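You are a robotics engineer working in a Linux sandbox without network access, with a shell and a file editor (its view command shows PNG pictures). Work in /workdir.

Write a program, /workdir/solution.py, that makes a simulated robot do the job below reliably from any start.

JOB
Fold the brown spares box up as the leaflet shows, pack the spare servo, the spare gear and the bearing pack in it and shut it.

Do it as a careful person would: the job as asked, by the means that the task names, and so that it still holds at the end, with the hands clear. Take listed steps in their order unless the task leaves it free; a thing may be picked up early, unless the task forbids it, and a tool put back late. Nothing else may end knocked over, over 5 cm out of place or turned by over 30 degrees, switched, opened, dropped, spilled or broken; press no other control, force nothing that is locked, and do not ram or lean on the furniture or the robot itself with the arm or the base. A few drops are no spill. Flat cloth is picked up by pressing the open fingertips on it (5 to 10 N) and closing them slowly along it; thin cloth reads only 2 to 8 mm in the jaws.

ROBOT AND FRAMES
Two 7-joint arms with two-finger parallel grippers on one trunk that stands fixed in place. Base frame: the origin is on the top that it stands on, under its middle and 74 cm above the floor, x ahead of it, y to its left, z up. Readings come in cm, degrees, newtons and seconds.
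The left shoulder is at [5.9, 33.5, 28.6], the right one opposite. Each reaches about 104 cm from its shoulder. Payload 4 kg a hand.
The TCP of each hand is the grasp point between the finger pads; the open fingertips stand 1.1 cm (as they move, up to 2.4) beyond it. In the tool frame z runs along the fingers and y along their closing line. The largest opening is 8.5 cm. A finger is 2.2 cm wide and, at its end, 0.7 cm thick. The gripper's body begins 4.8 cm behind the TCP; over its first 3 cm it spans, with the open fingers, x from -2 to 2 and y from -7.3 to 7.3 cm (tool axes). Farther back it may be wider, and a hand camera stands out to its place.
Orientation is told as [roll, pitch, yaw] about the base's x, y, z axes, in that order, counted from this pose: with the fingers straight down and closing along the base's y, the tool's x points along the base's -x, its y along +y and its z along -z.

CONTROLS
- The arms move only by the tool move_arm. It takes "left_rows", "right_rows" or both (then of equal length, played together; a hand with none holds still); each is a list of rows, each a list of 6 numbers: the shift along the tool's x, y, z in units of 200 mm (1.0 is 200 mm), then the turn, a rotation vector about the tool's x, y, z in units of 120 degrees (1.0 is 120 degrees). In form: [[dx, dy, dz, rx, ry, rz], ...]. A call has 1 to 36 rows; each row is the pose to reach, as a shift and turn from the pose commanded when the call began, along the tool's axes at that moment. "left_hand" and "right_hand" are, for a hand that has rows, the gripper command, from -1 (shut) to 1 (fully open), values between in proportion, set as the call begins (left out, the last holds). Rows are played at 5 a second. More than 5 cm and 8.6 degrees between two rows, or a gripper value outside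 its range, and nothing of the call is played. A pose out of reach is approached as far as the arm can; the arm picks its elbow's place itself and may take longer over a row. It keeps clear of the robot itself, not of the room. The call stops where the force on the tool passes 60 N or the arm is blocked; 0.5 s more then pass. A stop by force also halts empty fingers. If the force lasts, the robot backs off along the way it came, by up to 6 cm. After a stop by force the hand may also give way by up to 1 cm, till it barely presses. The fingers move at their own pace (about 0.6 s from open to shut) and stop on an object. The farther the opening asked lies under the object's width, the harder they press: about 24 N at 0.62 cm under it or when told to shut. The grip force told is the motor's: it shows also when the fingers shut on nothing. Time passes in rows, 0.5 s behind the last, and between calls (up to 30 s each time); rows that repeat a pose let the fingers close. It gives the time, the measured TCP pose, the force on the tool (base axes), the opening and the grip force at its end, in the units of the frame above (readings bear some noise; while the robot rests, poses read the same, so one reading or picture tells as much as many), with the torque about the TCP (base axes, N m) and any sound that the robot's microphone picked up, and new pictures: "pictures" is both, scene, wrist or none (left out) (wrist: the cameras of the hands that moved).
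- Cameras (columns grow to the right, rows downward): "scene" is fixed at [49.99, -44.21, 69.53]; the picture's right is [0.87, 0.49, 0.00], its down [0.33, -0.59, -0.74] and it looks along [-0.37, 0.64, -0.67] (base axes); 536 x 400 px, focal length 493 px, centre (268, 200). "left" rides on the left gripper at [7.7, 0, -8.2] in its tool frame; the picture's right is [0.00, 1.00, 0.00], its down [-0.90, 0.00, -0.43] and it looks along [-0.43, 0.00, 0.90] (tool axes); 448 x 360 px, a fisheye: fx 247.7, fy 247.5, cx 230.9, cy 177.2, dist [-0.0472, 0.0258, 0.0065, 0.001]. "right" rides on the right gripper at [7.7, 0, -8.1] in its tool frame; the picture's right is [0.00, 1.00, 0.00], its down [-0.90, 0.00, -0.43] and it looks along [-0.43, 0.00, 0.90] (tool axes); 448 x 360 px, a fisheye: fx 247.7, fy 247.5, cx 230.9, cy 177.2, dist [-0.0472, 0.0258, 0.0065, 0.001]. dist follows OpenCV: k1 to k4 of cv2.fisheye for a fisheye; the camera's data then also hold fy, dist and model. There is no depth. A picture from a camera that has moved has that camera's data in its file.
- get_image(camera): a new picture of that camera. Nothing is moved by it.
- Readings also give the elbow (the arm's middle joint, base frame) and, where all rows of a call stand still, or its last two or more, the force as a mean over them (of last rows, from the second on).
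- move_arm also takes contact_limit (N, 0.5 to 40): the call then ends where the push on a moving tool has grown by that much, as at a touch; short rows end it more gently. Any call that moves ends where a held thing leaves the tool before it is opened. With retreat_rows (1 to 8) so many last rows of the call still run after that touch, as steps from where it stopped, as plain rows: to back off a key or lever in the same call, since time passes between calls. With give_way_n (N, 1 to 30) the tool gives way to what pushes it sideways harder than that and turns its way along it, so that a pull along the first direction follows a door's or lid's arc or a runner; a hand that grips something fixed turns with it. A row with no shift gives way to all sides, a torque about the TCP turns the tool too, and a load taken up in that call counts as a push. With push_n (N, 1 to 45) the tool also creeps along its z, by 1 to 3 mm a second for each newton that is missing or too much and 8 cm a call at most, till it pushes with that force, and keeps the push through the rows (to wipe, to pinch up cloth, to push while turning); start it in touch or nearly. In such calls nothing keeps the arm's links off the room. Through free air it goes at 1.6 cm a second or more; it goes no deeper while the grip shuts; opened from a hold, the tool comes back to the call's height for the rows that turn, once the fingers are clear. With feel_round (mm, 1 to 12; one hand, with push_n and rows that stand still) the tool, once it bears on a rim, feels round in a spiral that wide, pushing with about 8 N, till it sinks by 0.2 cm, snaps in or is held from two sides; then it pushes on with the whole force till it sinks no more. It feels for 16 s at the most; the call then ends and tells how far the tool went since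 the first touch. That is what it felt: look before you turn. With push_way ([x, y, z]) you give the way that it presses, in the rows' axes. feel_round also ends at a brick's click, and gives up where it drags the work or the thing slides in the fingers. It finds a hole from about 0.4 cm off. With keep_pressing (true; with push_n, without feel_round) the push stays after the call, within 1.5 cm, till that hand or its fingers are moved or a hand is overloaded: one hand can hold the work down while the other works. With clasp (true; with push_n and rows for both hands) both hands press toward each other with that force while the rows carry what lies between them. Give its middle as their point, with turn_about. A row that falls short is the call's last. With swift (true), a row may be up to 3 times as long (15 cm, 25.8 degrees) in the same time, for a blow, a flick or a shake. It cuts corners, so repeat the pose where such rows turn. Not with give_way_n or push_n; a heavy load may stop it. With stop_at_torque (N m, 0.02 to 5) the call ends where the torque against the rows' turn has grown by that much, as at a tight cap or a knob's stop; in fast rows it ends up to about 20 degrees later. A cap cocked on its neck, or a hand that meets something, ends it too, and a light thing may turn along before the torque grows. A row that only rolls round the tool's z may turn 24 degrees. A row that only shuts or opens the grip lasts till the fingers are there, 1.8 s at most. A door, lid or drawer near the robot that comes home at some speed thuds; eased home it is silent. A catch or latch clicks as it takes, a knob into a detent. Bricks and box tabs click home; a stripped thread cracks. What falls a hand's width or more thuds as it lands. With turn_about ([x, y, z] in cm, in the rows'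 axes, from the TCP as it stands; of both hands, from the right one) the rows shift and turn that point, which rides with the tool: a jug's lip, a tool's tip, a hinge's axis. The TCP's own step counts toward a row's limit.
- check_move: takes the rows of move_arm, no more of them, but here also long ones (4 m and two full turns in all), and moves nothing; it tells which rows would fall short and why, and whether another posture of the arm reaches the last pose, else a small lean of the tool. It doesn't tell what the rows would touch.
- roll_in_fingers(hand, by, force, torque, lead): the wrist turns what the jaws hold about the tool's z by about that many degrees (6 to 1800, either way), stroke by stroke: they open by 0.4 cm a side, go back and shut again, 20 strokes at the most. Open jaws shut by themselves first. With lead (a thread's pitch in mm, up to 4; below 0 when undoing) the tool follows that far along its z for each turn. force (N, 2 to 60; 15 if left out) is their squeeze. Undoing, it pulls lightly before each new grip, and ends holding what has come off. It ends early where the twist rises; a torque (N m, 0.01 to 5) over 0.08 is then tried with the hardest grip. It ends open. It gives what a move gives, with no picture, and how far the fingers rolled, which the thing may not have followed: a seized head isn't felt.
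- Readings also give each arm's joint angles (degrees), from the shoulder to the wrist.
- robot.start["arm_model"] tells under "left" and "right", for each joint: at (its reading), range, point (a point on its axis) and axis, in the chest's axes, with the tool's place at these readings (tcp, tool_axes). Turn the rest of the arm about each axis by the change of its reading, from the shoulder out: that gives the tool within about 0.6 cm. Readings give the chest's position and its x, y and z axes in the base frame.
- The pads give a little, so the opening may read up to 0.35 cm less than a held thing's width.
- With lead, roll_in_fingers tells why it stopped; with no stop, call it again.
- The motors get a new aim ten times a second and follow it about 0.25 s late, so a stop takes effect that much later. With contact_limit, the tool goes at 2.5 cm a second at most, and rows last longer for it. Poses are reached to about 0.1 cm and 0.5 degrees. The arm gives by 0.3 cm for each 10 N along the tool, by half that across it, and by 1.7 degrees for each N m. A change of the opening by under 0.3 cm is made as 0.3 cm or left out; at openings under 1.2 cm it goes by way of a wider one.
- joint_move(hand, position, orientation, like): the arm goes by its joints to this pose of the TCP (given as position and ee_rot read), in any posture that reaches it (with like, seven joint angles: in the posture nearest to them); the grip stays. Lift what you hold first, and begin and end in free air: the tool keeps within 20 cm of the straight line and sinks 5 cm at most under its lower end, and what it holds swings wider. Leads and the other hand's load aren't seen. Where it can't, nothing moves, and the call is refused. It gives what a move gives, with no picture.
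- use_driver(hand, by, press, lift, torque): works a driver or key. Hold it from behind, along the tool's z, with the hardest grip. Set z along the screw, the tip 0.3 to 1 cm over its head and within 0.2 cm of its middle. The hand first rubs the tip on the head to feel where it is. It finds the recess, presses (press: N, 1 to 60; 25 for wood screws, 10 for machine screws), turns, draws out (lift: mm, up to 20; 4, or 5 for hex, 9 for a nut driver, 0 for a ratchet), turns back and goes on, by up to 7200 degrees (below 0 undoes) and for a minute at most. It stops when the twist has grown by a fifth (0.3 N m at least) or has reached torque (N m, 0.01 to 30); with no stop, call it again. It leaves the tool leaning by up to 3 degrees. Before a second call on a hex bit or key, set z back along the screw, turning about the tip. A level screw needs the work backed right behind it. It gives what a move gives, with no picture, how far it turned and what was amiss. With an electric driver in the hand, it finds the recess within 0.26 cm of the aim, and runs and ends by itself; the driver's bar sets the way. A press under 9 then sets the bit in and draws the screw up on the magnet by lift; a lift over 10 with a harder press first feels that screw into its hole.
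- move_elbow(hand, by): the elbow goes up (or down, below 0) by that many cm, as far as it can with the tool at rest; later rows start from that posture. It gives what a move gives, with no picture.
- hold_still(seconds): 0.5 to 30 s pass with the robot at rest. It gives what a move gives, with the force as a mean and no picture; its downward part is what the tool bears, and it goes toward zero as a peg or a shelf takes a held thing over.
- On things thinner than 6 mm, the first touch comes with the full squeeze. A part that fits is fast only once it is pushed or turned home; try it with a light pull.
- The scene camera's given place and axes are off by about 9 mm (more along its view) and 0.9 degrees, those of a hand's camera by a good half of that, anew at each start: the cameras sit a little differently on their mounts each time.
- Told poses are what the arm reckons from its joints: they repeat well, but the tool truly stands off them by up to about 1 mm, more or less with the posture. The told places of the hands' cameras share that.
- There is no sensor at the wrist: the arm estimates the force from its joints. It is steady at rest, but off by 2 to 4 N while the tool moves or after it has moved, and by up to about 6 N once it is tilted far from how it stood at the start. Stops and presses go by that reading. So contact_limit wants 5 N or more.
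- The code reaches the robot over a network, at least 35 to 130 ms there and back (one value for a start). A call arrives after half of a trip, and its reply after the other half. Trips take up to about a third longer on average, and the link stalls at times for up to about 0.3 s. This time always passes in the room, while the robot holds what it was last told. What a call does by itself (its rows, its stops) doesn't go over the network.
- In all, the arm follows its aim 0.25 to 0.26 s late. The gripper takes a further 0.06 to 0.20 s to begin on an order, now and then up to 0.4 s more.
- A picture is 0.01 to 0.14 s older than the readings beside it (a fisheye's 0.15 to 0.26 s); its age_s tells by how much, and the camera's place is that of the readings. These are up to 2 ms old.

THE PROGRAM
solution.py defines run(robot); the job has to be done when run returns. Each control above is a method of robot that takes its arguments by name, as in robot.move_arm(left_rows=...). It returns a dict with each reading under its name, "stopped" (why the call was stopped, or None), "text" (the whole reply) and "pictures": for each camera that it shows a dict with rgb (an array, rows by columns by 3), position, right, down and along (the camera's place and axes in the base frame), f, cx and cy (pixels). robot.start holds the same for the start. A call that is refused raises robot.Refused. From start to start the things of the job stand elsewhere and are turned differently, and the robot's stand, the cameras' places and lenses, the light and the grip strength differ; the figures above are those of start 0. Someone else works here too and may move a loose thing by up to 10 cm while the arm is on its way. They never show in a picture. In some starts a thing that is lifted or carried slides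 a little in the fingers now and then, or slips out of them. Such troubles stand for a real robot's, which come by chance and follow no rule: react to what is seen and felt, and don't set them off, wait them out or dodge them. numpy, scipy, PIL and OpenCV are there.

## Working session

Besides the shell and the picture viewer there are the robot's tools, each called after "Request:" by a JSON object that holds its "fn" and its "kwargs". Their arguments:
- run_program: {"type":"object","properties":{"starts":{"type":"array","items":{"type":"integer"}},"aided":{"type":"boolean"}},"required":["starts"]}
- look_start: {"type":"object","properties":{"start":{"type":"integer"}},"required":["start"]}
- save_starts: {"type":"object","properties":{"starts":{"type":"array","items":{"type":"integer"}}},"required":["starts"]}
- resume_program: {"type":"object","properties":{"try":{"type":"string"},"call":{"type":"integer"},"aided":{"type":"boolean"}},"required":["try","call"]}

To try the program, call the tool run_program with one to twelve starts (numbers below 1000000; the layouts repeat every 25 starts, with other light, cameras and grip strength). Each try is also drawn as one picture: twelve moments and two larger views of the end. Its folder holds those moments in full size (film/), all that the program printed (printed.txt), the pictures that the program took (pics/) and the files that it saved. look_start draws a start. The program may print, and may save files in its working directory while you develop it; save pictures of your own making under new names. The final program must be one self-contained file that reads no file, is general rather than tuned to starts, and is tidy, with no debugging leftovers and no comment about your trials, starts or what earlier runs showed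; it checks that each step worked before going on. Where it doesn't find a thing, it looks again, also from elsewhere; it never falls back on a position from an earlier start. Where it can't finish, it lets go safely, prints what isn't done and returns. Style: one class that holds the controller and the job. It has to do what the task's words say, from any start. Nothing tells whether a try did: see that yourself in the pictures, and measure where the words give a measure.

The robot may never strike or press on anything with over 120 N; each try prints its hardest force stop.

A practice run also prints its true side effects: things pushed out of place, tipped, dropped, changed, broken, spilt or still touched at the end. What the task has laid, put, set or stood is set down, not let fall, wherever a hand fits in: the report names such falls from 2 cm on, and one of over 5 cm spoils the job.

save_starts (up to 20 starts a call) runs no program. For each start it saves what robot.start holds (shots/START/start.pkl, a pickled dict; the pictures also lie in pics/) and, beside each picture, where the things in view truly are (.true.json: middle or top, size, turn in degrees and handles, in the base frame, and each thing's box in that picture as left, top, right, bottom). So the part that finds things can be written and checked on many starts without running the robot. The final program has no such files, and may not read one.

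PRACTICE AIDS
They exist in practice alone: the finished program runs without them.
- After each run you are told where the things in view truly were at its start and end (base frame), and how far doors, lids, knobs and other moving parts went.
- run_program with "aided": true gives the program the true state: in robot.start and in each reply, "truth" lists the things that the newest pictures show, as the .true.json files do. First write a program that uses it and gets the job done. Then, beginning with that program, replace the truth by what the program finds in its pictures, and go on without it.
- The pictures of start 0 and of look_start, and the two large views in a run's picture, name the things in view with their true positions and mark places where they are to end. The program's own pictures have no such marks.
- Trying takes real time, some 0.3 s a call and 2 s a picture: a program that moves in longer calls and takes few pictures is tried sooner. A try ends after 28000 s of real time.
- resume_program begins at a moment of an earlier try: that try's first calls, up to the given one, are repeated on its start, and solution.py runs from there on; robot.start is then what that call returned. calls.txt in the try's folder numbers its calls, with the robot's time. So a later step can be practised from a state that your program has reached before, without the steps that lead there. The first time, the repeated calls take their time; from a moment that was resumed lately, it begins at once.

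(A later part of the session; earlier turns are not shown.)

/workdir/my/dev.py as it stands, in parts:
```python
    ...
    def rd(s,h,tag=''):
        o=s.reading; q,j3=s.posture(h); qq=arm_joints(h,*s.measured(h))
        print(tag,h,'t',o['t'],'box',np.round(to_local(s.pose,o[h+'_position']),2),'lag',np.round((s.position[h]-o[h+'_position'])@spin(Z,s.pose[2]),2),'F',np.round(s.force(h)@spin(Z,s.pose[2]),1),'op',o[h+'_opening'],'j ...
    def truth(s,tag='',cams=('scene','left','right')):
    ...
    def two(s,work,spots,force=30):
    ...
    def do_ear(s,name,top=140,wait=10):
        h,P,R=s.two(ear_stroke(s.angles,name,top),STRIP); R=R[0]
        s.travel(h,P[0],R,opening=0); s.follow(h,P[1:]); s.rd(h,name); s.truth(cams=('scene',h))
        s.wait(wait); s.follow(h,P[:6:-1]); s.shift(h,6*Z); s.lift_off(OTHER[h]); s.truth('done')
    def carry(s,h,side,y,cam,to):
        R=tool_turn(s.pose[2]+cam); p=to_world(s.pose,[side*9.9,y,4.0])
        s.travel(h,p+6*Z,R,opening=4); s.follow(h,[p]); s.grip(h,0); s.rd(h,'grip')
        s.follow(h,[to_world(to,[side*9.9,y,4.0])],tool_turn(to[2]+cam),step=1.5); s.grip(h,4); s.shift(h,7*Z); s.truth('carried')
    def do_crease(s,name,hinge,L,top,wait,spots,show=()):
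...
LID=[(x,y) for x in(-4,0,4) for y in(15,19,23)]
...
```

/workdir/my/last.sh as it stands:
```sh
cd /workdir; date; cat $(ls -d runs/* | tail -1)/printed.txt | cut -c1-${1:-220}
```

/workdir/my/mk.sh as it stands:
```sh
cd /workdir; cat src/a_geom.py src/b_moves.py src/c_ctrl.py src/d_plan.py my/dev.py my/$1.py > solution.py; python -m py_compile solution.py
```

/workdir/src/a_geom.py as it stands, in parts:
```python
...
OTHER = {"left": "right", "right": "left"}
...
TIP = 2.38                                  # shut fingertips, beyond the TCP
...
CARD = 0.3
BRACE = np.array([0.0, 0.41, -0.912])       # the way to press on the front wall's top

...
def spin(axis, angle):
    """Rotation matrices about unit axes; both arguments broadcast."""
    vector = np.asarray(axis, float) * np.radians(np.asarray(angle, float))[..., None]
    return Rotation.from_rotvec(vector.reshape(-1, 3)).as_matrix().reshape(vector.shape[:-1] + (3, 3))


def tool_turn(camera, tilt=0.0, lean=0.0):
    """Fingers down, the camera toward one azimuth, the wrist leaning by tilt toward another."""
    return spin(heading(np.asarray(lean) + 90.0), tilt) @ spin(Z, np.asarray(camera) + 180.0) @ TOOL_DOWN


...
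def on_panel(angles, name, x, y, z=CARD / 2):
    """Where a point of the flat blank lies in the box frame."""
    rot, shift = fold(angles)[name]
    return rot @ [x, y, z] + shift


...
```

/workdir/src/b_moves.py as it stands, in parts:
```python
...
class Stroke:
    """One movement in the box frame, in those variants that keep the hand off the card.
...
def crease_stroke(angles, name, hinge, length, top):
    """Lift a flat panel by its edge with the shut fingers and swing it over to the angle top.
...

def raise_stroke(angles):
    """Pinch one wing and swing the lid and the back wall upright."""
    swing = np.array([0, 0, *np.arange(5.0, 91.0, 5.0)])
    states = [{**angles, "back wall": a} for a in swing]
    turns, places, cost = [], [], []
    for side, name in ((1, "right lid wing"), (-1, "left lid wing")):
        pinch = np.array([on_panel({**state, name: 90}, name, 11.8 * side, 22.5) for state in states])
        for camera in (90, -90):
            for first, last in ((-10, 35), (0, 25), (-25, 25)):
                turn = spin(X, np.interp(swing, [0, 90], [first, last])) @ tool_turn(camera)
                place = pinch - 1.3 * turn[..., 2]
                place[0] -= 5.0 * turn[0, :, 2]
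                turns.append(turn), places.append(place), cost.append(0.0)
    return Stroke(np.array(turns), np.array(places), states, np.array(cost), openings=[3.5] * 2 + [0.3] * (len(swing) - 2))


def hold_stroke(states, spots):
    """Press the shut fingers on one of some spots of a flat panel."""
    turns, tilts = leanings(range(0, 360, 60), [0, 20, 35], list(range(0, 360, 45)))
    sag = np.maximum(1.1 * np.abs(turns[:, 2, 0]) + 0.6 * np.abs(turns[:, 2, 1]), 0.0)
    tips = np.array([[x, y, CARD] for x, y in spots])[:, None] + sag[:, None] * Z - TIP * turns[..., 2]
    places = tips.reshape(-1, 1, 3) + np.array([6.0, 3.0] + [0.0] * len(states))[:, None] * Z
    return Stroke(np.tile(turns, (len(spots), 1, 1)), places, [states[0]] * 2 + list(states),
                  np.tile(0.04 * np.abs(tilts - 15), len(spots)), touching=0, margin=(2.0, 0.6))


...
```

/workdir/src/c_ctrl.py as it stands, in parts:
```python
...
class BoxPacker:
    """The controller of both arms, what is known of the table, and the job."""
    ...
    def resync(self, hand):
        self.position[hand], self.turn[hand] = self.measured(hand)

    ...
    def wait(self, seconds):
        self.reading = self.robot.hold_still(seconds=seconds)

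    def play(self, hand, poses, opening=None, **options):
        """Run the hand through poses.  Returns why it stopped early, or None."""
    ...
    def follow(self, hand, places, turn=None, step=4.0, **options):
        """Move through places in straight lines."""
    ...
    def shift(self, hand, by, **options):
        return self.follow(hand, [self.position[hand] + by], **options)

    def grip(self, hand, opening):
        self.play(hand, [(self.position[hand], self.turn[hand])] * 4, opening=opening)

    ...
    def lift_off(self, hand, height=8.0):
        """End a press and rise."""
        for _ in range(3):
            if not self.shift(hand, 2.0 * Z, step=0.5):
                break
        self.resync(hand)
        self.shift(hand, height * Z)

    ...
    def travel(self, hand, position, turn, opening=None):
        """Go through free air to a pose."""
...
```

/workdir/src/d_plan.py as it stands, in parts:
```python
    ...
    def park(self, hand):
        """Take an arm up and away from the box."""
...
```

Request:
{"fn": "resume_program", "kwargs": {"try": "runs/044_start22", "call": 546, "aided": true}}

```text
start 22: the program ran to its end; ended at 1106 s after 35 calls; force stops 0; side effects: spares box front is still touched; spares box roll is still touched; picture: runs/045_start22/film.png
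truly, at the start (base frame, cm): brown spares box middle [25.5, -21.3, 0.2], turned 12.0 degrees; spare servo middle [25.2, -60.3, 1.0], turned 97.0 degrees; brown spares box inside top [25.4, -21.1, 0.3], turned 12.0 degrees; spare gear middle [26.5, -52.2, 1.0], turned 30.0 degrees; bearing pack middle [26.1, 18.0, 1.1], turned -119.0 degrees; brown spares box inner wall middle [28.7, -36.5, 0.2], turned to 0.0 degrees (shut 90.0, open 0.0); brown spares box right front ear middle [39.4, -28.8, 0.2], turned to -0.0 degrees (shut 90.0, open 0.0); brown spares box wall top middle [28.1, -33.8, 0.2], turned to -0.0 degrees (shut 90.0, open 0.0); brown spares box front wall middle [27.5, -31.1, 0.2], turned to -0.0 degrees (shut 90.0, open 0.0); brown spares box right back ear middle [35.2, -9.0, 0.2], turned to 0.0 degrees (shut 90.0, open 0.0); brown spares box right lid wing middle [32.1, 0.5, 0.2], turned to 0.0 degrees (shut 90.0, open 0.0); brown spares box right side middle [37.3, -18.8, 0.2], turned to 0.0 degrees (shut 90.0, open 0.0); brown spares box left front ear middle [15.8, -33.8, 0.2], turned to -0.0 degrees (shut 90.0, open 0.0); brown spares box back wall middle [23.4, -11.4, 0.2], turned to -0.0 degrees (shut 90.0, open 0.0); brown spares box lid middle [21.4, -2.1, 0.2], turned to 0.0 degrees (shut 90.0, open 0.0)
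truly, at the end (base frame, cm): brown spares box middle [29.4, -14.0, 0.2], turned -7.0 degrees; spare servo middle [25.2, -60.3, 1.0], turned 97.0 degrees; brown spares box inside top [29.4, -13.9, 0.3], turned -7.0 degrees; spare gear middle [26.5, -52.2, 1.0], turned 30.0 degrees; bearing pack middle [25.2, 27.9, 1.1], turned -83.0 degrees; brown spares box wall top middle [28.5, -21.2, 4.9], turned to 91.4 degrees (shut 90.0, open 0.0); brown spares box front wall middle [28.4, -21.6, 2.6], turned to 90.5 degrees (shut 90.0, open 0.0); brown spares box inner wall middle [28.5, -20.9, 2.6], turned to 87.7 degrees (shut 90.0, open 0.0); brown spares box lid flap middle [30.0, -9.1, 16.6], turned to 103.3 degrees (shut 90.0, open 0.0); brown spares box right side middle [38.9, -15.2, 2.6], turned to 89.8 degrees (shut 90.0, open 0.0); brown spares box left lid wing middle [21.1, -6.1, 10.5], turned to 90.5 degrees (shut 90.0, open 0.0); brown spares box lid middle [30.5, -5.4, 10.8], turned to 55.3 degrees (shut 90.0, open 0.0); brown spares box right lid wing middle [39.3, -8.4, 10.5], turned to 90.6 degrees (shut 90.0, open 0.0); brown spares box right back ear middle [37.2, -7.6, 2.6], turned to 88.6 degrees (shut 90.0, open 0.0); brown spares box left side middle [19.8, -12.8, 2.6], turned to 89.9 degrees (shut 90.0, open 0.0); brown spares box left back ear middle [23.4, -5.9, 2.6], turned to 89.1 degrees (shut 90.0, open 0.0)
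truly, parts that move: brown spares box inner wall turns from 90 (shut) to 0 (open) degrees: 0 at the start, 0 to 87.7 on the way, 87.7 at the end; brown spares box right front ear turns from 90 (shut) to 0 (open) degrees: -0 at the start, -0 to -0 on the way, -0 at the end; brown spares box wall top turns from 90 (shut) to 0 (open) degrees: -0 at the start, -0 to 91.7 on the way, 91.4 at the end; brown spares box front wall turns from 90 (shut) to 0 (open) degrees: -0 at the start, -0 to 90.5 on the way, 90.5 at the end; brown spares box right back ear turns from 90 (shut) to 0 (open) degrees: 0 at the start, 0 to 90.1 on the way, 88.6 at the end; brown spares box right lid wing turns from 90 (shut) to 0 (open) degrees: 0 at the start, 0 to 90.6 on the way, 90.6 at the end; brown spares box right side turns from 90 (shut) to 0 (open) degrees: 0 at the start, 0 to 89.9 on the way, 89.8 at the end; brown spares box left front ear turns from 90 (shut) to 0 (open) degrees: -0 at the start, -0 to -0 on the way, -0 at the end
 TRUE [ 29.4 -14.2  -8. ] 0 {'back wall': 90.5, 'front wall': 90.5, 'inner wall': 87.7, 'left back ear': 98.3, 'left lid wing': 90.6, 'left side': 89.5, 'lid': 89.0, 'lid flap': 103.3, 'right back ear': 90.0, 'right lid wing': 90.6, 'right side': 89.9, 'wall top': 91.5}
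 left t 1075.3 box [-3.8  -2.94  7.47] lag [-0.03  0.07 -0.1 ] F [-0.4  2.   3.6] op 0.0 j3 -27.8 dq 26
 TRUE [ 29.4 -14.2  -8. ] 0 {}
 left t 1076.6 box [-3.79 -2.95  7.2 ] lag [-0.04  0.08 -0.03] F [-0.3  0.6  2.9] op 0.0 j3 -27.7 dq 26
 TRUE [ 29.4 -14.2  -8. ] 0 {'lid': 91.1}
 left t 1077.8 box [-3.76 -2.96  7.08] lag [-0.06  0.09 -0.11] F [-0.4  0.7  3.9] op 0.0 j3 -27.7 dq 26
 TRUE [ 29.4 -14.1  -8. ] 0 {}
 left t 1093.5 box [-3.76 -3.03  7.02] lag [-0.05  0.06 -0.05] F [-0.4  1.3  3.2] op 0.0 j3 -27.7 dq 26
 left t 1094.7 box [-3.8  -3.01  7.59] lag [-0.02  0.04 -0.02] F [-0.3  0.2  0.7] op 0.0 j3 -27.9 dq 26
 TRUE [ 29.4 -14.1  -7. ] 0 {'lid': 89.7}
 left t 1096.2 box [-3.87 -2.93  8.16] lag [0.01 0.03 0.01] F [-0.9 -1.1 -0.5] op 0.0 j3 -28.1 dq 25
 TRUE [ 29.4 -14.1  -7. ] 0 {'lid': 87.6}
 left t 1097.4 box [-3.8  -2.93  8.78] lag [-0.06  0.02 -0.01] F [-1.4  0.2  1. ] op 0.0 j3 -28.3 dq 25
 TRUE [ 29.4 -14.1  -7. ] 0 {'lid': 85.9}
 left t 1098.8 box [-3.79 -2.89  9.38] lag [-0.08 -0.01 -0.01] F [-0.9 -0.3  0.8] op 0.0 j3 -28.6 dq 25
 TRUE [ 29.4 -14.1  -7. ] 0 {'lid': 83.8}
 left t 1100.1 box [-3.77 -2.85  9.98] lag [-0.09 -0.05 -0.01] F [-1.2 -0.4  0.1] op 0.0 j3 -28.8 dq 25
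 TRUE [ 29.4 -14.1  -7. ] 0 {'lid': 81.6}
 left t 1101.4 box [-3.81 -2.94 10.64] lag [-0.05  0.03 -0.07] F [-1.8 -0.6 -0.9] op 0.0 j3 -29.0 dq 24
 TRUE [ 29.4 -14.1  -7. ] 0 {'lid': 79.2}
 TRUE [ 29.4 -14.   -7. ] 0 {'back wall': 50.9, 'left back ear': 89.1, 'lid': 55.3, 'right back ear': 88.6}
```

```bash
cd /workdir; for r in 032 033 037; do echo == $r; sed -n '/^def run/,$p' runs/${r}_start22/solution.py; cut -c1-170 runs/${r}_start22/printed.txt; head -1 runs/${r}_start22/calls.txt; grep -c . runs/${r}_start22/calls.txt; done; grep hold_still runs/033_start22/calls.txt | tail -5
```

```text
== 032
def run(robot):
    b=BoxPacker(robot); b.angles={'left front ear':90,'right front ear':90}; b.truth()
    b.lift_off('left'); b.shift('right',8*Z); b.truth()
    for name,hinge,L in(('right lid wing',(9.2,21),4.05),('left lid wing',(-9.2,21),4.05),('lid flap',(0,26.79),3.91)):
        h,P,u=b.do_crease(name,hinge,L,140,0,LID+[(0,10)])
        b.wait(15); b.follow(h,P[:11:-1]); b.shift(h,1.5*u); b.shift(h,5*Z); b.lift_off(OTHER[h]); b.truth('released')
 TRUE [ 26.9 -10.4   8. ] 0 {'front wall': 89.4, 'inner wall': 86.2, 'left back ear': 80.5, 'left side': 89.8, 'right back ear': 81.6, 'right side': 89.8, 'wall top': 93.
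 TRUE [ 26.9 -10.4   8. ] 0 {}
plan 1.5 left [ 1. -0.  0.] [ 0.  0. -1.] hold [-4.8 15.   2.9] [-0.47  0.87 -0.17] [ 0.34 -0.   -0.94]
hold right t 426.0 box [-4.78 15.02  2.65] lag [0. 0. 0.] F [-2.7 -9.5 33.9] op 0.0 j3 -26.2 dq 19
edge left t 434.3 box [14.27 20.95  2.45] lag [0. 0. 0.] F [ 0.4  0.8 -0.2] op 0.0 j3 -8.8 dq 13
corr [-0.08 -0.01  0.01]
140 left t 440.6 box [ 8.12 20.88  4.71] lag [-0.13  0.12 -0.09] F [1.5 0.2 4.9] op 0.0 j3 -8.4 dq 11
 TRUE [ 26.9 -10.4   8. ] 0 {'right lid wing': 137.3}
released TRUE [ 26.9 -10.4   8. ] 0 {'right lid wing': 82.3}
plan 9.8 right [-1. -0. -0.] [ 0.   -0.21 -0.98] hold [ 5.  24.   2.9] [ 0.91 -0.09 -0.41] [-0.41 -0.41 -0.82]
hold left t 472.9 box [ 4.99 23.96  2.66] lag [0. 0. 0.] F [-1.2  1.7 34.9] op 0.0 j3 -28.4 dq 29
edge right t 481.7 box [-14.27  21.59   2.36] lag [0. 0. 0.] F [ 1.2 -1.  -0.9] op 0.0 j3 -51.1 dq 45
corr [ 0.07  0.01 -0.07]
140 right t 488.0 box [-8.08 21.47  4.76] lag [ 0.1   0.02 -0.15] F [-0.7 -1.5  3.7] op 0.0 j3 -51.9 dq 42
 TRUE [ 27.  -10.4   8. ] 0 {'left lid wing': 136.0}
released TRUE [ 27.  -10.4   8. ] 0 {'left lid wing': 81.0}
plan 10.5 left [ 0.  1. -0.] [-0.41  0.   -0.91] hold [0.6 9.4 2.9] [ 0.97  0.03 -0.24] [-0.24  0.24 -0.94]
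hold right t 527.9 box [0.57 9.41 2.72] lag [0. 0. 0.] F [-5.8 -6.1 35. ] op 0.0 j3 -22.9 dq 29
edge left t 536.6 box [ 1.   31.86  2.39] lag [0. 0. 0.] F [-0.2  1.2  1.2] op 0.0 j3 5.9 dq 6
corr [-0.01  0.06 -0.08]
140 left t 542.9 box [ 0.98 25.89  4.61] lag [-0.01 -0.07 -0.13] F [-0.9  2.4  5.7] op 0.0 j3 5.9 dq 5
 TRUE [ 27.3 -10.6   9. ] 0 {'lid flap': 131.0}
released TRUE [ 27.3 -10.5   9. ] 0 {'lid flap': 78.4}
1 3.9 s move_arm
338
== 033
def run(robot):
    b=BoxPacker(robot); b.angles={'left front ear':90,'right front ear':90,'front wall':90,'wall top':90,'inner wall':90}; b.truth()
    h,P,R=b.two(crease_stroke(b.angles,'lid flap',(0,26.79),3.91,140),LID+[(0,10)],35)
    W=lambda y,z:to_world(b.pose,[0,y,z])-R[:,2]*2.38
    b.travel(h,W(30,7),R,opening=0); b.follow(h,[W(30,2.8),W(27.5,2.8),W(25.8,2.4)],step=0.5); b.rd(h); b.truth(cams=('scene',h))
    for y,z in((25.2,2.0),(25,1.7),(24.8,1.4),(24.7,1.1),(24.6,0.8)):
        b.follow(h,[W(y,z)],step=0.2); b.rd(h,z); b.truth(cams=('scene',h))
        if b.force(h)[2]>25: break
    for t in (15,30,60):
        q=b.position[h].copy(); b.wait(min(t,30)); 
        if t>30: b.wait(30)
        b.follow(h,[W(25.8,2.6),W(28,3),W(30,3)],step=0.5); b.truth('released',cams=('scene',h)); b.wait(20); b.truth('later',cams=('scene',h))
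        if t<60: b.follow(h,[W(27.5,2.8),W(25.8,2.4),q],step=0.5)
    b.shift(h,8*Z); b.lift_off(OTHER[h]); b.truth()
 TRUE [ 27.3 -10.5   9. ] 0 {'inner wall': 86.5, 'left back ear': 80.3, 'left lid wing': 81.0, 'left side': 89.5, 'lid flap': 78.4, 'right back ear': 81.5, 'right lid win
plan 10.3 left [ 0.  1. -0.] [-0.41  0.   -0.91] hold [0.6 9.4 2.9] [ 0.97  0.03 -0.24] [-0.24  0.24 -0.94]
hold right t 574.0 box [0.63 9.42 2.72] lag [0. 0. 0.] F [-6.2 -6.1 36.7] op 0.0 j3 -22.5 dq 28
 left t 578.9 box [ 0.93 25.87  4.6 ] lag [ 0.04 -0.07 -0.03] F [-0.1  4.4  1.9] op 0.0 j3 6.7 dq 6
 TRUE [ 27.3 -10.5   9. ] 0 {'lid flap': 135.4}
2.0 left t 580.4 box [ 0.89 25.26  4.21] lag [ 0.08 -0.06 -0.04] F [-0.6  3.   2.2] op 0.0 j3 6.3 dq 5
 TRUE [ 27.3 -10.5   9. ] 0 {'lid flap': 148.3}
1.7 left t 581.5 box [ 0.93 25.01  3.97] lag [ 0.03 -0.01 -0.1 ] F [-1.6  3.   2.3] op 0.0 j3 6.1 dq 5
 TRUE [ 27.3 -10.5   9. ] 0 {'lid flap': 154.3}
1.4 left t 582.5 box [ 0.93 24.85  3.63] lag [ 0.04 -0.05 -0.06] F [-1.9  1.7  3.5] op 0.0 j3 5.9 dq 5
 TRUE [ 27.3 -10.5   9. ] 0 {'lid flap': 160.7}
1.1 left t 583.6 box [ 0.98 24.72  3.38] lag [-0.01 -0.02 -0.11] F [-2.7  1.1  3.4] op 0.0 j3 5.8 dq 5
 TRUE [ 27.3 -10.5   9. ] 0 {'lid flap': 166.2}
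0.8 left t 584.7 box [ 1.02 24.6   3.07] lag [-0.05 -0.   -0.1 ] F [-1.   1.7  3.6] op 0.0 j3 5.6 dq 5
 TRUE [ 27.3 -10.5   9. ] 0 {'lid flap': 171.5}
released TRUE [ 27.3 -10.5   9. ] 0 {'lid flap': 103.6}
later TRUE [ 27.3 -10.5   9. ] 0 {}
released TRUE [ 27.4 -10.4  10. ] 0 {}
later TRUE [ 27.4 -10.4  10. ] 0 {}
released TRUE [ 27.5 -10.4  10. ] 0 {}
later TRUE [ 27.5 -10.4  10. ] 0 {}
 TRUE [ 27.4 -10.4  10. ] 0 {}
1 3.9 s move_arm
394
== 037
def run(robot):
    b=BoxPacker(robot); b.angles={'left front ear':90,'right front ear':90,'front wall':90,'wall top':90,'inner wall':90}; b.truth()
    b.do_ear('right back ear',155,15); b.do_ear('left back ear',155,15)
    b.park('left'); b.park('right')
    A,B='left','right'; u=spin(Z,b.pose[2])
    p,R=best_turn(b,B,np.array([[0,-1.5,0.8]]),[tool_turn(c,25,l) for c in(-90,) for l in(-90,-60,-30)],avoid=False)
    b.travel(B,p[0]+6*Z,R[0],opening=0); b.follow(B,[p[0]+Z]); b.touch(B,-3*Z); b.press(B,30); b.rd(B); b.truth()
    ts=np.arange(0,56,5.)
    tips=np.array([on_panel({'back wall':t,'lid flap':95},'lid flap',0,26.79+1.3) for t in ts])
    tilt=np.interp(ts,[0,55],[0,40])
    p,R=best_turn(b,A,tips,[spin(X,tilt)@tool_turn(c,t,0) for c in(0,180) for t in(0,12,24)],opening=0)
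    b.travel(A,p[0]+6*Z,R[0],opening=4.5); b.follow(A,[p[0]]); b.grip(A,0); b.rd(A,'grip'); b.truth(cams=('scene',A))
    for k in(3,6,9):
        b.play(A,list(zip(p,R))[k-2 if k<11 else 10:k+1]); b.rd(A,ts[k]); b.truth(cams=('scene',A))
    b.wait(15); b.play(A,list(zip(p,R))[8:4:-1]); b.grip(A,3); b.resync(A); b.shift(A,-5*R[5][:,2]); b.truth('released')
    def tip(t,l=0):
        return on_panel({'back wall':t,'lid':l},'lid',0,26.79-1.2,-1.1)
    t0=b.angles['back wall']; print(t0)
    ts=np.arange(t0,91,5.)
    c=np.array([on_panel({'back wall':t},'lid',0,26.95,0) for t in [t0,*ts]]); c[0]+=[0,3,0]
    d=heading(90)*np.sin(np.radians(20))+Z*np.cos(np.radians(20)); n=np.array([0,d[2],-d[1]])
    tips=c-2.2*d+1.1*n
    p,R=best_turn(b,A,tips,[spin(X,-20)@tool_turn(c,t,0) for c in(90,-90) for t in(0,12,24)],opening=0)
    b.travel(A,p[0]+4*Z,R[0],opening=0); b.follow(A,p[:2])
    for k in range(2,len(p),3):
        b.follow(A,p[k:k+3]); b.rd(A,k); b.truth(cams=('scene',A))
    b.wait(15); b.follow(A,p[-1:2:-1]); b.shift(A,u@[0,3,4]); b.lift_off(B); b.truth('released')
 TRUE [ 27.4 -10.4  10. ] 0 {'inner wall': 87.0, 'left back ear': 80.2, 'left lid wing': 80.8, 'left side': 89.4, 'lid flap': 103.6, 'right back ear': 81.3, 'right lid wi
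plan 3.5 right [ 1. -0.  0.] [ 0.  0. -1.] hold [-4.6 20.4  3. ] [-0.46 -0.82 -0.33] [ 0.24  0.24 -0.94]
hold left t 795.1 box [-4.58 20.4   2.84] lag [0. 0. 0.] F [-2.4  3.2 30.2] op 0.0 j3 -26.1 dq 21
right back ear right t 804.6 box [6.35 4.17 4.12] lag [ 0.36 -0.06  0.06] F [-0.6  0.8 -0.5] op 0.0 j3 -10.2 dq 13
 TRUE [ 27.4 -10.4  10. ] 0 {'right back ear': 150.0}
done TRUE [ 27.5 -10.4  10. ] 0 {'right back ear': 89.6}
plan 9.3 right [ 1. -0.  0.] [ 0.  0. -1.] hold [ 4.8 21.   2.9] [ 0.94 -0.   -0.34] [-0.34  0.   -0.94]
hold left t 843.2 box [ 4.85 20.99  2.84] lag [0. 0. 0.] F [-3.1  2.4 30. ] op 0.0 j3 -12.9 dq 12
left back ear right t 853.0 box [-7.36  4.12  4.21] lag [ 0.65 -0.   -0.03] F [ 1.5  0.6 -0.2] op 0.0 j3 -12.7 dq 23
 TRUE [ 27.5 -10.5  10. ] 0 {'left back ear': 164.1}
done TRUE [ 27.5 -10.5  10. ] 0 {'left back ear': 98.5}
best right [ 8.2 24.4  4.2  2. ]
 right t 892.5 box [ 0.33 -2.    2.64] lag [0. 0. 0.] F [-1.6 -1.5 29.7] op 0.0 j3 -3.0 dq 3
 TRUE [ 27.5 -10.5  10. ] 0 {}
best left [ 2.6 13.9 -1.5  2. ]
grip left t 898.3 box [ 0.83 26.79  3.67] lag [ 0.14 -0.12 -0.05] F [-2.7 -0.1  0.1] op 0.29 j3 -12.4 dq 12
 TRUE [ 27.5 -10.5  10. ] 0 {'lid flap': 90.1}
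15.0 left t 899.6 box [ 0.86 25.49  8.5 ] lag [ 0.11 -0.21 -0.04] F [-2.5  1.7 -0.7] op 0.29 j3 -7.0 dq 5
 TRUE [ 27.5 -10.5  10. ] 0 {'lid': 7.1, 'lid flap': 84.3}
30.0 left t 900.8 box [ 0.86 22.87 12.86] lag [ 0.1  -0.2  -0.06] F [-2.5  2.4  0.9] op 0.29 j3 -4.7 dq 3
 TRUE [ 27.5 -10.5  10. ] 0 {'lid': 13.1, 'lid flap': 79.0}
45.0 left t 902.1 box [ 0.86 19.21 16.5 ] lag [ 0.11 -0.2  -0.15] F [-4.4  4.5  3.3] op 0.29 j3 -3.3 dq 2
 TRUE [ 27.5 -10.5   9. ] 0 {'back wall': 34.1, 'lid': 14.5, 'lid flap': 74.8}
released TRUE [ 27.5 -10.5   9. ] 0 {'back wall': 11.4, 'lid': -1.0, 'lid flap': 84.5}
11.4
best left [3.7 5.9 3.1 2. ]
2 left t 930.3 box [ 0.98 26.    8.14] lag [-0.01  0.03  0.06] F [ 0.1  1.9 -0.9] op 0.0 j3 7.3 dq 5
 TRUE [ 27.5 -10.5   9. ] 0 {'back wall': 23.1, 'lid': 3.9}
5 left t 931.6 box [ 1.01 23.27 12.33] lag [-0.04 -0.02  0.07] F [-1.5  1.5 -0.7] op 0.0 j3 8.1 dq 6
 TRUE [ 27.5 -10.5   9. ] 0 {'back wall': 34.0, 'lid': 9.3}
8 left t 932.8 box [ 1.03 19.4  15.76] lag [-0.06  0.08 -0.02] F [-1.7  1.6 -1. ] op 0.0 j3 7.4 dq 6
 TRUE [ 27.5 -10.5   9. ] 0 {'back wall': 48.3, 'lid': 11.1}
11 left t 934.1 box [ 1.08 14.85 17.88] lag [-0.11  0.12  0.11] F [-1.9 -0.3 -0.4] op 0.0 j3 6.0 dq 4
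 TRUE [ 27.5 -10.5   9. ] 0 {'back wall': 64.1}
14 left t 935.4 box [ 1.05  9.94 18.9 ] lag [-0.08  0.1   0.1 ] F [-0.2  1.4 -1.6] op 0.0 j3 4.7 dq 3
 TRUE [ 27.5 -10.5   9. ] 0 {'back wall': 81.8}
released TRUE [ 27.5 -10.5   9. ] 0 {'back wall': 39.7, 'lid': 0.4}
1 3.9 s move_arm
487
373 658.6 s hold_still
377 682.8 s hold_still
381 716.8 s hold_still
382 747.4 s hold_still
386 771.6 s hold_still
```

```bash
cd /workdir; awk '$2>503 && $2<528' runs/032_start22/calls.txt
```

```text
309 503.7 s hold_still
310 508.1 s move_arm
311 508.8 s move_arm
312 509.9 s move_arm
313 511.2 s move_arm
314 512.2 s move_arm
315 512.2 s get_image
316 512.3 s get_image
317 512.4 s get_image
318 520.4 s move_arm
319 522.1 s move_arm
320 523.1 s move_arm
321 525.7 s move_arm
322 527.9 s move_arm
```

```bash
cd /workdir; python - <<'EOF'
s=open('src/b_moves.py').read()
old=s[s.index('def raise_stroke'):s.index('def hold_stroke')]
new='''def raise_stroke(angles):
    """Pinch the lid's flap and swing the lid and the back wall up by it."""
    swing = np.array([0, 0, *np.arange(5.0, 86.0, 5.0)])
    flap = np.interp(swing, [0, 40, 85], [75.0, 60.0, 45.0])
    states = [{**angles, "back wall": a, "lid": 0.0, "lid flap": f} for a, f in zip(swing, flap)]
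    pinch = np.array([on_panel(state, "lid flap", 0.0, 28.2) for state in states])
    variants = [(camera, tilt) for camera in (0, 180) for tilt in (-24, -12, 0, 12, 24)]
    turns = np.array([spin(X, swing + flap - 90.0) @ tool_turn(camera, tilt) for camera, tilt in variants])
    places = pinch - TIP * turns[..., 2]
    places[:, 0] -= 5.0 * turns[:, 0, :, 2]
    return Stroke(turns, places, states, 0.1 * np.abs(variants)[:, 1], openings=[4.5] * 2 + [0.3] * (len(swing) - 2))


'''
s=s.replace(old,new); open('src/b_moves.py','w').write(s)
s=open('src/a_geom.py').read()
s=s.replace("np.array([0.0, 0.41, -0.912]) ","np.array([0.0, 0.31, -0.951]) "); open('src/a_geom.py','w').write(s)
EOF
cat > my/e33.py <<'EOF'
def run(robot):
    b=BoxPacker(robot); b.angles={'left front ear':90,'right front ear':90,'front wall':90,'wall top':90,'inner wall':90,'left side':90,'right side':90,'left back ear':81,'right back ear':81,'left lid wing':82}; b.truth()
    b.do_ear('right back ear',155,15); b.do_ear('left back ear',150,15)
    b.park('left'); b.carry('right',1,0,90,np.array([29,-16,-6.]))
    for s,name in((1,'right lid wing'),(-1,'left lid wing')):
        h,P,R=b.two(crease_stroke(b.angles,name,(9.2*s,21),4.05,157),[(x,y) for x in(-5,0,5) for y in(-3,0,3)],30); R=R[0]
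        b.travel(h,P[17]+6*Z,R,opening=0); b.follow(h,P[17:]); b.rd(h,name); b.truth(cams=('scene',h))
        b.wait(15); b.follow(h,P[:16:-1]); b.shift(h,7*Z); b.lift_off(OTHER[h]); b.truth('done')
    h,P,u=b.do_crease('lid flap',(0,26.79),3.91,100,0,LID+[(0,10)])
    b.follow(h,P[:9:-1]); b.shift(h,1.5*u); b.shift(h,5*Z); b.lift_off(OTHER[h]); b.truth('released')
    h,P,R=b.two(raise_stroke(b.angles),[(x,y) for x in(-3,0,3) for y in(-2,0,2)],35)
    b.travel(h,P[0],R[0],opening=4.5); b.follow(h,[P[1]]); b.grip(h,0); b.rd(h,'grip'); b.truth(cams=('scene',h))
    T=list(zip(P,R))
    for j in(2,6,10,14):
        b.play(h,T[j:j+4+(j==14)]); b.rd(h,'top'); b.truth(cams=('scene',h))
    b.wait(15); b.play(h,T[17:10:-1]); b.rd(h); b.grip(h,2.5); b.resync(h); b.shift(h,-5*R[11][:,2]); b.lift_off(OTHER[h]); b.truth('released')
    b.park('right'); b.park('left'); b.truth()
EOF
sh my/mk.sh e33
```

```text
(no output)
```

Request:
{"fn": "resume_program", "kwargs": {"try": "runs/032_start22", "call": 314, "aided": true}}

```text
start 22: the program crashed; ended at 570 s after 24 calls; force stops 1, the hardest at 60 N; side effects: none; picture: runs/046_start22/film.png
truly, at the start (base frame, cm): brown spares box middle [25.5, -21.3, 0.2], turned 12.0 degrees; spare servo middle [25.2, -60.3, 1.0], turned 97.0 degrees; brown spares box inside top [25.4, -21.1, 0.3], turned 12.0 degrees; spare gear middle [26.5, -52.2, 1.0], turned 30.0 degrees; bearing pack middle [26.1, 18.0, 1.1], turned -119.0 degrees; brown spares box inner wall middle [28.7, -36.5, 0.2], turned to 0.0 degrees (shut 90.0, open 0.0); brown spares box right front ear middle [39.4, -28.8, 0.2], turned to -0.0 degrees (shut 90.0, open 0.0); brown spares box wall top middle [28.1, -33.8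, 0.2], turned to -0.0 degrees (shut 90.0, open 0.0); brown spares box front wall middle [27.5, -31.1, 0.2], turned to -0.0 degrees (shut 90.0, open 0.0); brown spares box right back ear middle [35.2, -9.0, 0.2], turned to 0.0 degrees (shut 90.0, open 0.0); brown spares box right lid wing middle [32.1, 0.5, 0.2], turned to 0.0 degrees (shut 90.0, open 0.0); brown spares box right side middle [37.3, -18.8, 0.2], turned to 0.0 degrees (shut 90.0, open 0.0); brown spares box left front ear middle [15.8, -33.8, 0.2], turned to -0.0 degrees (shut 90.0, open 0.0); brown spares box back wall middle [23.4, -11.4, 0.2], turned to -0.0 degrees (shut 90.0, open 0.0); brown spares box lid middle [21.4, -2.1, 0.2], turned to 0.0 degrees (shut 90.0, open 0.0)
truly, at the end (base frame, cm): brown spares box middle [27.0, -10.4, 0.2], turned 8.0 degrees; spare servo middle [25.2, -60.3, 1.0], turned 97.0 degrees; brown spares box inside top [27.0, -10.2, 0.3], turned 8.0 degrees; spare gear middle [26.5, -52.2, 1.0], turned 30.0 degrees; bearing pack middle [25.2, 27.9, 1.1], turned -83.0 degrees; brown spares box right back ear middle [32.9, -2.3, 2.6], turned to 93.2 degrees (shut 90.0, open 0.0); brown spares box left lid wing middle [14.8, 8.0, 2.0], turned to 81.0 degrees (shut 90.0, open 0.0); brown spares box right lid wing middle [33.5, 10.7, 2.0], turned to 82.2 degrees (shut 90.0, open 0.0); brown spares box lid middle [24.2, 9.0, 0.2], turned to 0.1 degrees (shut 90.0, open 0.0); brown spares box back wall middle [25.6, -0.4, 0.2], turned to -0.1 degrees (shut 90.0, open 0.0); brown spares box right side middle [36.6, -9.0, 2.6], turned to 89.5 degrees (shut 90.0, open 0.0); brown spares box lid flap middle [22.9, 18.0, 0.2], turned to 0.4 degrees (shut 90.0, open 0.0);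 brown spares box left back ear middle [19.0, -3.7, 2.6], turned to 80.4 degrees (shut 90.0, open 0.0); brown spares box wall top middle [28.1, -17.7, 4.9], turned to 92.7 degrees (shut 90.0, open 0.0); brown spares box inner wall middle [28.0, -17.3, 2.6], turned to 86.5 degrees (shut 90.0, open 0.0); brown spares box front wall middle [28.1, -18.0, 2.6], turned to 89.4 degrees (shut 90.0, open 0.0)
truly, parts that move: brown spares box inner wall turns from 90 (shut) to 0 (open) degrees: 0 at the start, 0 to 122 on the way, 86.5 at the end; brown spares box right front ear turns from 90 (shut) to 0 (open) degrees: -0 at the start, -1.7 to 137.9 on the way, 89.6 at the end; brown spares box wall top turns from 90 (shut) to 0 (open) degrees: -0 at the start, -2 to 93 on the way, 92.7 at the end; brown spares box front wall turns from 90 (shut) to 0 (open) degrees: -0 at the start, -0.2 to 91 on the way, 89.4 at the end; brown spares box right back ear turns from 90 (shut) to 0 (open) degrees: 0 at the start, -1.7 to 156.6 on the way, 93.2 at the end; brown spares box right lid wing turns from 90 (shut) to 0 (open) degrees: 0 at the start, 0 to 138.1 on the way, 82.2 at the end; brown spares box right side turns from 90 (shut) to 0 (open) degrees: 0 at the start, 0 to 135.1 on the way, 89.5 at the end; brown spares box left front ear turns from 90 (shut) to 0 (open) degrees: -0 at the start, -0 to 138.1 on the way, 89.6 at the end
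 TRUE [ 27.  -10.4   8. ] 0 {'inner wall': 86.4, 'left lid wing': 81.0, 'right lid wing': 82.2, 'wall top': 92.8}
plan 3.5 right [ 1. -0.  0.] [ 0.  0. -1.] [6.7 4.1 4.2] hold [-4.6 20.4  3. ] [-0.46 -0.82 -0.33] [ 0.24  0.24 -0.94]
hold left t 536.8 box [-4.63 20.39  2.83] lag [0. 0. 0.] F [-5.5  2.6 30.7] op 0.0 j3 -24.3 dq 20
right back ear right t 547.0 box [6.75 4.07 4.21] lag [-0.05  0.05 -0.03] F [-0.2 -0.6 -0.7] op 0.0 j3 -16.1 dq 20
 TRUE [ 27.  -10.4   8. ] 0 {'right back ear': 156.5}
done TRUE [ 27.  -10.4   8. ] 0 {'right back ear': 93.2}
Traceback (most recent call last):
  File "solution.py", line 681, in run
    b.do_ear('right back ear',155,15); b.do_ear('left back ear',150,15)
                                       ~~~~~~~~^^^^^^^^^^^^^^^^^^^^^^^^
  File "solution.py", line 639, in do_ear
    h,P,R=s.two(ear_stroke(s.angles,name,top),STRIP); R=R[0]
          ~~~~~^^^^^^^^^^^^^^^^^^^^^^^^^^^^^^^^^^^^^
  File "solution.py", line 632, in two
    if h is None: raise Unfinished('no plan')
                  ^^^^^^^^^^^^^^^^^^^^^^^^^^^
<run_path>.Unfinished: no plan
```

```bash
cd /workdir; sh my/last.sh; tail -5 $(ls -d runs/* | tail -1)/calls.txt
```

```text
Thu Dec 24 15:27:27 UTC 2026
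 TRUE [ 27.  -10.4   8. ] 0 {'inner wall': 86.4, 'left lid wing': 81.0, 'right lid wing': 82.2, 'wall top': 92.8}
plan 3.5 right [ 1. -0.  0.] [ 0.  0. -1.] [6.7 4.1 4.2] hold [-4.6 20.4  3. ] [-0.46 -0.82 -0.33] [ 0.24  0.24 -0.94]
hold left t 536.8 box [-4.63 20.39  2.83] lag [0. 0. 0.] F [-5.5  2.6 30.7] op 0.0 j3 -24.3 dq 20
right back ear right t 547.0 box [6.75 4.07 4.21] lag [-0.05  0.05 -0.03] F [-0.2 -0.6 -0.7] op 0.0 j3 -16.1 dq 20
 TRUE [ 27.  -10.4   8. ] 0 {'right back ear': 156.5}
done TRUE [ 27.  -10.4   8. ] 0 {'right back ear': 93.2}
Traceback (most recent call last):
  File "solution.py", line 681, in run
    b.do_ear('right back ear',155,15); b.do_ear('left back ear',150,15)
                                       ~~~~~~~~^^^^^^^^^^^^^^^^^^^^^^^^
  File "solution.py", line 639, in do_ear
    h,P,R=s.two(ear_stroke(s.angles,name,top),STRIP); R=R[0]
          ~~~~~^^^^^^^^^^^^^^^^^^^^^^^^^^^^^^^^^^^^^
  File "solution.py", line 632, in two
    if h is None: raise Unfinished('no plan')
                  ^^^^^^^^^^^^^^^^^^^^^^^^^^^
<run_path>.Unfinished: no plan
334 568.9 s move_arm
335 569.8 s move_arm
336 569.9 s get_image
337 569.9 s get_image
338 570.0 s get_image
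```

```bash
cd /workdir; python - <<'EOF'
s=open('my/e33.py').read()
s=s.replace("""    b.do_ear('right back ear',155,15); b.do_ear('left back ear',150,15)
    b.park('left'); b.carry('right',1,0,90,np.array([29,-16,-6.]))
""","""    b.park('left'); b.carry('right',1,0,90,np.array([30,-14,-6.])); b.do_ear('left back ear',155,15)
""")
open('my/e33.py','w').write(s)
EOF
sh my/mk.sh e33
```

```text
(no output)
```

Request:
{"fn": "resume_program", "kwargs": {"try": "runs/046_start22", "call": 335, "aided": true}}

```text
start 22: the program crashed; ended at 742 s after 91 calls; force stops 0; side effects: none; picture: runs/047_start22/film.png
truly, at the start (base frame, cm): brown spares box middle [25.5, -21.3, 0.2], turned 12.0 degrees; spare servo middle [25.2, -60.3, 1.0], turned 97.0 degrees; brown spares box inside top [25.4, -21.1, 0.3], turned 12.0 degrees; spare gear middle [26.5, -52.2, 1.0], turned 30.0 degrees; bearing pack middle [26.1, 18.0, 1.1], turned -119.0 degrees; brown spares box inner wall middle [28.7, -36.5, 0.2], turned to 0.0 degrees (shut 90.0, open 0.0); brown spares box right front ear middle [39.4, -28.8, 0.2], turned to -0.0 degrees (shut 90.0, open 0.0); brown spares box wall top middle [28.1, -33.8, 0.2], turned to -0.0 degrees (shut 90.0, open 0.0); brown spares box front wall middle [27.5, -31.1, 0.2], turned to -0.0 degrees (shut 90.0, open 0.0); brown spares box right back ear middle [35.2, -9.0, 0.2], turned to 0.0 degrees (shut 90.0, open 0.0); brown spares box right lid wing middle [32.1, 0.5, 0.2], turned to 0.0 degrees (shut 90.0, open 0.0); brown spares box right side middle [37.3, -18.8, 0.2], turned to 0.0 degrees (shut 90.0, open 0.0); brown spares box left front ear middle [15.8, -33.8, 0.2], turned to -0.0 degrees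 (shut 90.0, open 0.0); brown spares box back wall middle [23.4, -11.4, 0.2], turned to -0.0 degrees (shut 90.0, open 0.0); brown spares box lid middle [21.4, -2.1, 0.2], turned to 0.0 degrees (shut 90.0, open 0.0)
truly, at the end (base frame, cm): brown spares box middle [30.8, -14.9, 0.2], turned -4.0 degrees; spare servo middle [25.2, -60.3, 1.0], turned 97.0 degrees; brown spares box inside top [30.8, -14.7, 0.3], turned -4.0 degrees; spare gear middle [26.5, -52.2, 1.0], turned 30.0 degrees; bearing pack middle [25.2, 27.9, 1.1], turned -83.0 degrees; brown spares box lid flap middle [32.9, 13.8, 0.2], turned to 0.4 degrees (shut 90.0, open 0.0); brown spares box back wall middle [31.5, -4.8, 0.2], turned to 0.0 degrees (shut 90.0, open 0.0); brown spares box right back ear middle [38.2, -8.2, 2.6], turned to 93.1 degrees (shut 90.0, open 0.0); brown spares box left back ear middle [24.3, -7.3, 2.6], turned to 94.3 degrees (shut 90.0, open 0.0); brown spares box lid middle [32.2, 4.7, 0.2], turned to -0.0 degrees (shut 90.0, open 0.0); brown spares box right lid wing middle [41.3, 4.4, 2.0], turned to 92.2 degrees (shut 90.0, open 0.0); brown spares box right side middle [40.4, -15.6, 2.6], turned to 89.6 degrees (shut 90.0, open 0.0); brown spares box left lid wing middle [23.1, 5.7, 2.0], turned to 92.3 degrees (shut 90.0, open 0.0); brown spares box left side middle [21.1, -14.2, 2.6], turned to 89.4 degrees (shut 90.0, open 0.0); brown spares box wall top middle [30.2, -22.2, 4.9], turned to 92.4 degrees (shut 90.0, open 0.0); brown spares box inner wall middle [30.2, -21.8, 2.6], turned to 86.8 degrees (shut 90.0, open 0.0)
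truly, parts that move: brown spares box inner wall turns from 90 (shut) to 0 (open) degrees: 0 at the start, 0 to 86.8 on the way, 86.8 at the end; brown spares box right front ear turns from 90 (shut) to 0 (open) degrees: -0 at the start, -0 to 89.6 on the way, 89.6 at the end; brown spares box wall top turns from 90 (shut) to 0 (open) degrees: -0 at the start, -0 to 92.8 on the way, 92.4 at the end; brown spares box front wall turns from 90 (shut) to 0 (open) degrees: -0 at the start, -0 to 89.4 on the way, 89.4 at the end; brown spares box right back ear turns from 90 (shut) to 0 (open) degrees: 0 at the start, 0 to 156.6 on the way, 93.1 at the end; brown spares box right lid wing turns from 90 (shut) to 0 (open) degrees: 0 at the start, 0 to 154 on the way, 92.2 at the end; brown spares box right side turns from 90 (shut) to 0 (open) degrees: 0 at the start, 0 to 89.9 on the way, 89.6 at the end; brown spares box left front ear turns from 90 (shut) to 0 (open) degrees: -0 at the start, -0 to 89.6 on the way, 89.6 at the end
. ] 0 {}
plan 1.5 right [0. 1. 0.] [ 0.  0. -1.] [-6.7  4.1  4.2] hold [ 4.6 21.6  2.9] [ 0.97 -0.03 -0.24] [-0.24 -0.24 -0.94]
hold left t 602.8 box [ 4.66 21.61  2.74] lag [0. 0. 0.] F [-7.2  3.4 30.8] op 0.0 j3 -12.5 dq 13
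left back ear right t 610.1 box [-6.65  4.14  4.15] lag [-0.06 -0.02  0.03] F [2.2 0.8 0.5] op 0.0 j3 -25.6 dq 40
 TRUE [ 30.3 -14.   -6. ] 0 {'left back ear': 157.5}
done TRUE [ 30.3 -14.   -6. ] 0 {'left back ear': 94.4}
plan 0.5 left [ 1. -0.  0.] [ 0.  0. -1.] [ 7.6 21.   3.9] hold [0.6 2.4 2.9] [ 0.97  0.03 -0.24] [-0.24  0.24 -0.94]
hold right t 643.7 box [0.59 2.44 2.72] lag [0. 0. 0.] F [-2.7 -3.1 31.5] op 0.0 j3 -25.1 dq 35
right lid wing left t 650.1 box [ 7.66 21.    4.05] lag [-0.11  0.   -0.19] F [ 0.7 -0.   3.9] op 0.0 j3 -0.2 dq 0
 TRUE [ 30.3 -14.   -6. ] 0 {'right lid wing': 153.6}
done TRUE [ 30.3 -14.   -6. ] 0 {'right lid wing': 92.3}
plan 3.4 left [ 1. -0. -0.] [ 0.    0.21 -0.98] [-7.6 20.5  3.9] hold [0.6 2.4 2.9] [ 0.97  0.03 -0.24] [-0.24  0.24 -0.94]
hold right t 681.1 box [0.59 2.45 2.72] lag [0. 0. 0.] F [-3.8 -3.5 30.7] op 0.0 j3 -24.6 dq 33
left lid wing left t 688.3 box [-7.54 20.5   4.  ] lag [-0.01  0.   -0.07] F [-4.4 -0.2  4. ] op 0.0 j3 2.8 dq 3
 TRUE [ 30.4 -14.   -6. ] 0 {'left lid wing': 153.3}
done TRUE [ 30.4 -14.   -6. ] 0 {'left lid wing': 92.4}
plan 4.1 left [-0. -1.  0.] [ 0.  0. -1.] [ 0.  27.5  5.4] hold [0.6 9.4 2.9] [ 0.97  0.03 -0.24] [-0.24  0.24 -0.94]
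hold right t 719.6 box [0.64 9.45 2.7 ] lag [0. 0. 0.] F [-4.4 -5.4 33.8] op 0.0 j3 -23.5 dq 32
edge left t 729.7 box [-1.000e-02  3.192e+01  2.410e+00] lag [0. 0. 0.] F [-0.8  2.9  0. ] op 0.0 j3 -14.1 dq 27
corr [0.01 0.12 0.01]
100 left t 734.4 box [-0.9  30.06  5.38] lag [ 0.9  -2.4   0.05] F [-3.9 32.5  4.8] op 0.0 j3 -17.3 dq 19
 TRUE [ 31.1 -15.4  -3. ] 0 {'lid': 9.5}
released TRUE [ 30.8 -14.9  -4. ] 0 {'lid': -0.0}
Traceback (most recent call last):
  File "solution.py", line 688, in run
    h,P,R=b.two(raise_stroke(b.angles),[(x,y) for x in(-3,0,3) for y in(-2,0,2)],35)
          ~~~~~^^^^^^^^^^^^^^^^^^^^^^^^^^^^^^^^^^^^^^^^^^^^^^^^^^^^^^^^^^^^^^^^^^^^^
  File "solution.py", line 632, in two
    if h is None: raise Unfinished('no plan')
                  ^^^^^^^^^^^^^^^^^^^^^^^^^^^
<run_path>.Unfinished: no plan
```

```bash
cd /workdir; sh my/last.sh; tail -5 $(ls -d runs/* | tail -1)/calls.txt
```

```text
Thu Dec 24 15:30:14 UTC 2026
 TRUE [ 27.  -10.4   8. ] 0 {'inner wall': 86.5, 'left lid wing': 81.0, 'right back ear': 93.2, 'right lid wing': 82.2, 'wall top': 92.7}
grip right t 588.9 box [9.96 0.02 4.07] lag [-0.06 -0.02 -0.07] F [-0.7 -2.4  1.7] op 0.29 j3 -33.9 dq 39
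carried TRUE [ 30.3 -14.   -6. ] 0 {}
plan 1.5 right [0. 1. 0.] [ 0.  0. -1.] [-6.7  4.1  4.2] hold [ 4.6 21.6  2.9] [ 0.97 -0.03 -0.24] [-0.24 -0.24 -0.94]
hold left t 602.8 box [ 4.66 21.61  2.74] lag [0. 0. 0.] F [-7.2  3.4 30.8] op 0.0 j3 -12.5 dq 13
left back ear right t 610.1 box [-6.65  4.14  4.15] lag [-0.06 -0.02  0.03] F [2.2 0.8 0.5] op 0.0 j3 -25.6 dq 40
 TRUE [ 30.3 -14.   -6. ] 0 {'left back ear': 157.5}
done TRUE [ 30.3 -14.   -6. ] 0 {'left back ear': 94.4}
plan 0.5 left [ 1. -0.  0.] [ 0.  0. -1.] [ 7.6 21.   3.9] hold [0.6 2.4 2.9] [ 0.97  0.03 -0.24] [-0.24  0.24 -0.94]
hold right t 643.7 box [0.59 2.44 2.72] lag [0. 0. 0.] F [-2.7 -3.1 31.5] op 0.0 j3 -25.1 dq 35
right lid wing left t 650.1 box [ 7.66 21.    4.05] lag [-0.11  0.   -0.19] F [ 0.7 -0.   3.9] op 0.0 j3 -0.2 dq 0
 TRUE [ 30.3 -14.   -6. ] 0 {'right lid wing': 153.6}
done TRUE [ 30.3 -14.   -6. ] 0 {'right lid wing': 92.3}
plan 3.4 left [ 1. -0. -0.] [ 0.    0.21 -0.98] [-7.6 20.5  3.9] hold [0.6 2.4 2.9] [ 0.97  0.03 -0.24] [-0.24  0.24 -0.94]
hold right t 681.1 box [0.59 2.45 2.72] lag [0. 0. 0.] F [-3.8 -3.5 30.7] op 0.0 j3 -24.6 dq 33
left lid wing left t 688.3 box [-7.54 20.5   4.  ] lag [-0.01  0.   -0.07] F [-4.4 -0.2  4. ] op 0.0 j3 2.8 dq 3
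 TRUE [ 30.4 -14.   -6. ] 0 {'left lid wing': 153.3}
done TRUE [ 30.4 -14.   -6. ] 0 {'left lid wing': 92.4}
plan 4.1 left [-0. -1.  0.] [ 0.  0. -1.] [ 0.  27.5  5.4] hold [0.6 9.4 2.9] [ 0.97  0.03 -0.24] [-0.24  0.24 -0.94]
hold right t 719.6 box [0.64 9.45 2.7 ] lag [0. 0. 0.] F [-4.4 -5.4 33.8] op 0.0 j3 -23.5 dq 32
edge left t 729.7 box [-1.000e-02  3.192e+01  2.410e+00] lag [0. 0. 0.] F [-0.8  2.9  0. ] op 0.0 j3 -14.1 dq 27
corr [0.01 0.12 0.01]
100 left t 734.4 box [-0.9  30.06  5.38] lag [ 0.9  -2.4   0.05] F [-3.9 32.5  4.8] op 0.0 j3 -17.3 dq 19
 TRUE [ 31.1 -15.4  -3. ] 0 {'lid': 9.5}
released TRUE [ 30.8 -14.9  -4. ] 0 {'lid': -0.0}
Traceback (most recent call last):
  File "solution.py", line 688, in run
    h,P,R=b.two(raise_stroke(b.angles),[(x,y) for x in(-3,0,3) for y in(-2,0,2)],35)
          ~~~~~^^^^^^^^^^^^^^^^^^^^^^^^^^^^^^^^^^^^^^^^^^^^^^^^^^^^^^^^^^^^^^^^^^^^^
  File "solution.py", line 632, in two
    if h is None: raise Unfinished('no plan')
                  ^^^^^^^^^^^^^^^^^^^^^^^^^^^
<run_path>.Unfinished: no plan
422 740.9 s move_arm
423 742.0 s move_arm
424 742.0 s get_image
425 742.1 s get_image
426 742.1 s get_image
```

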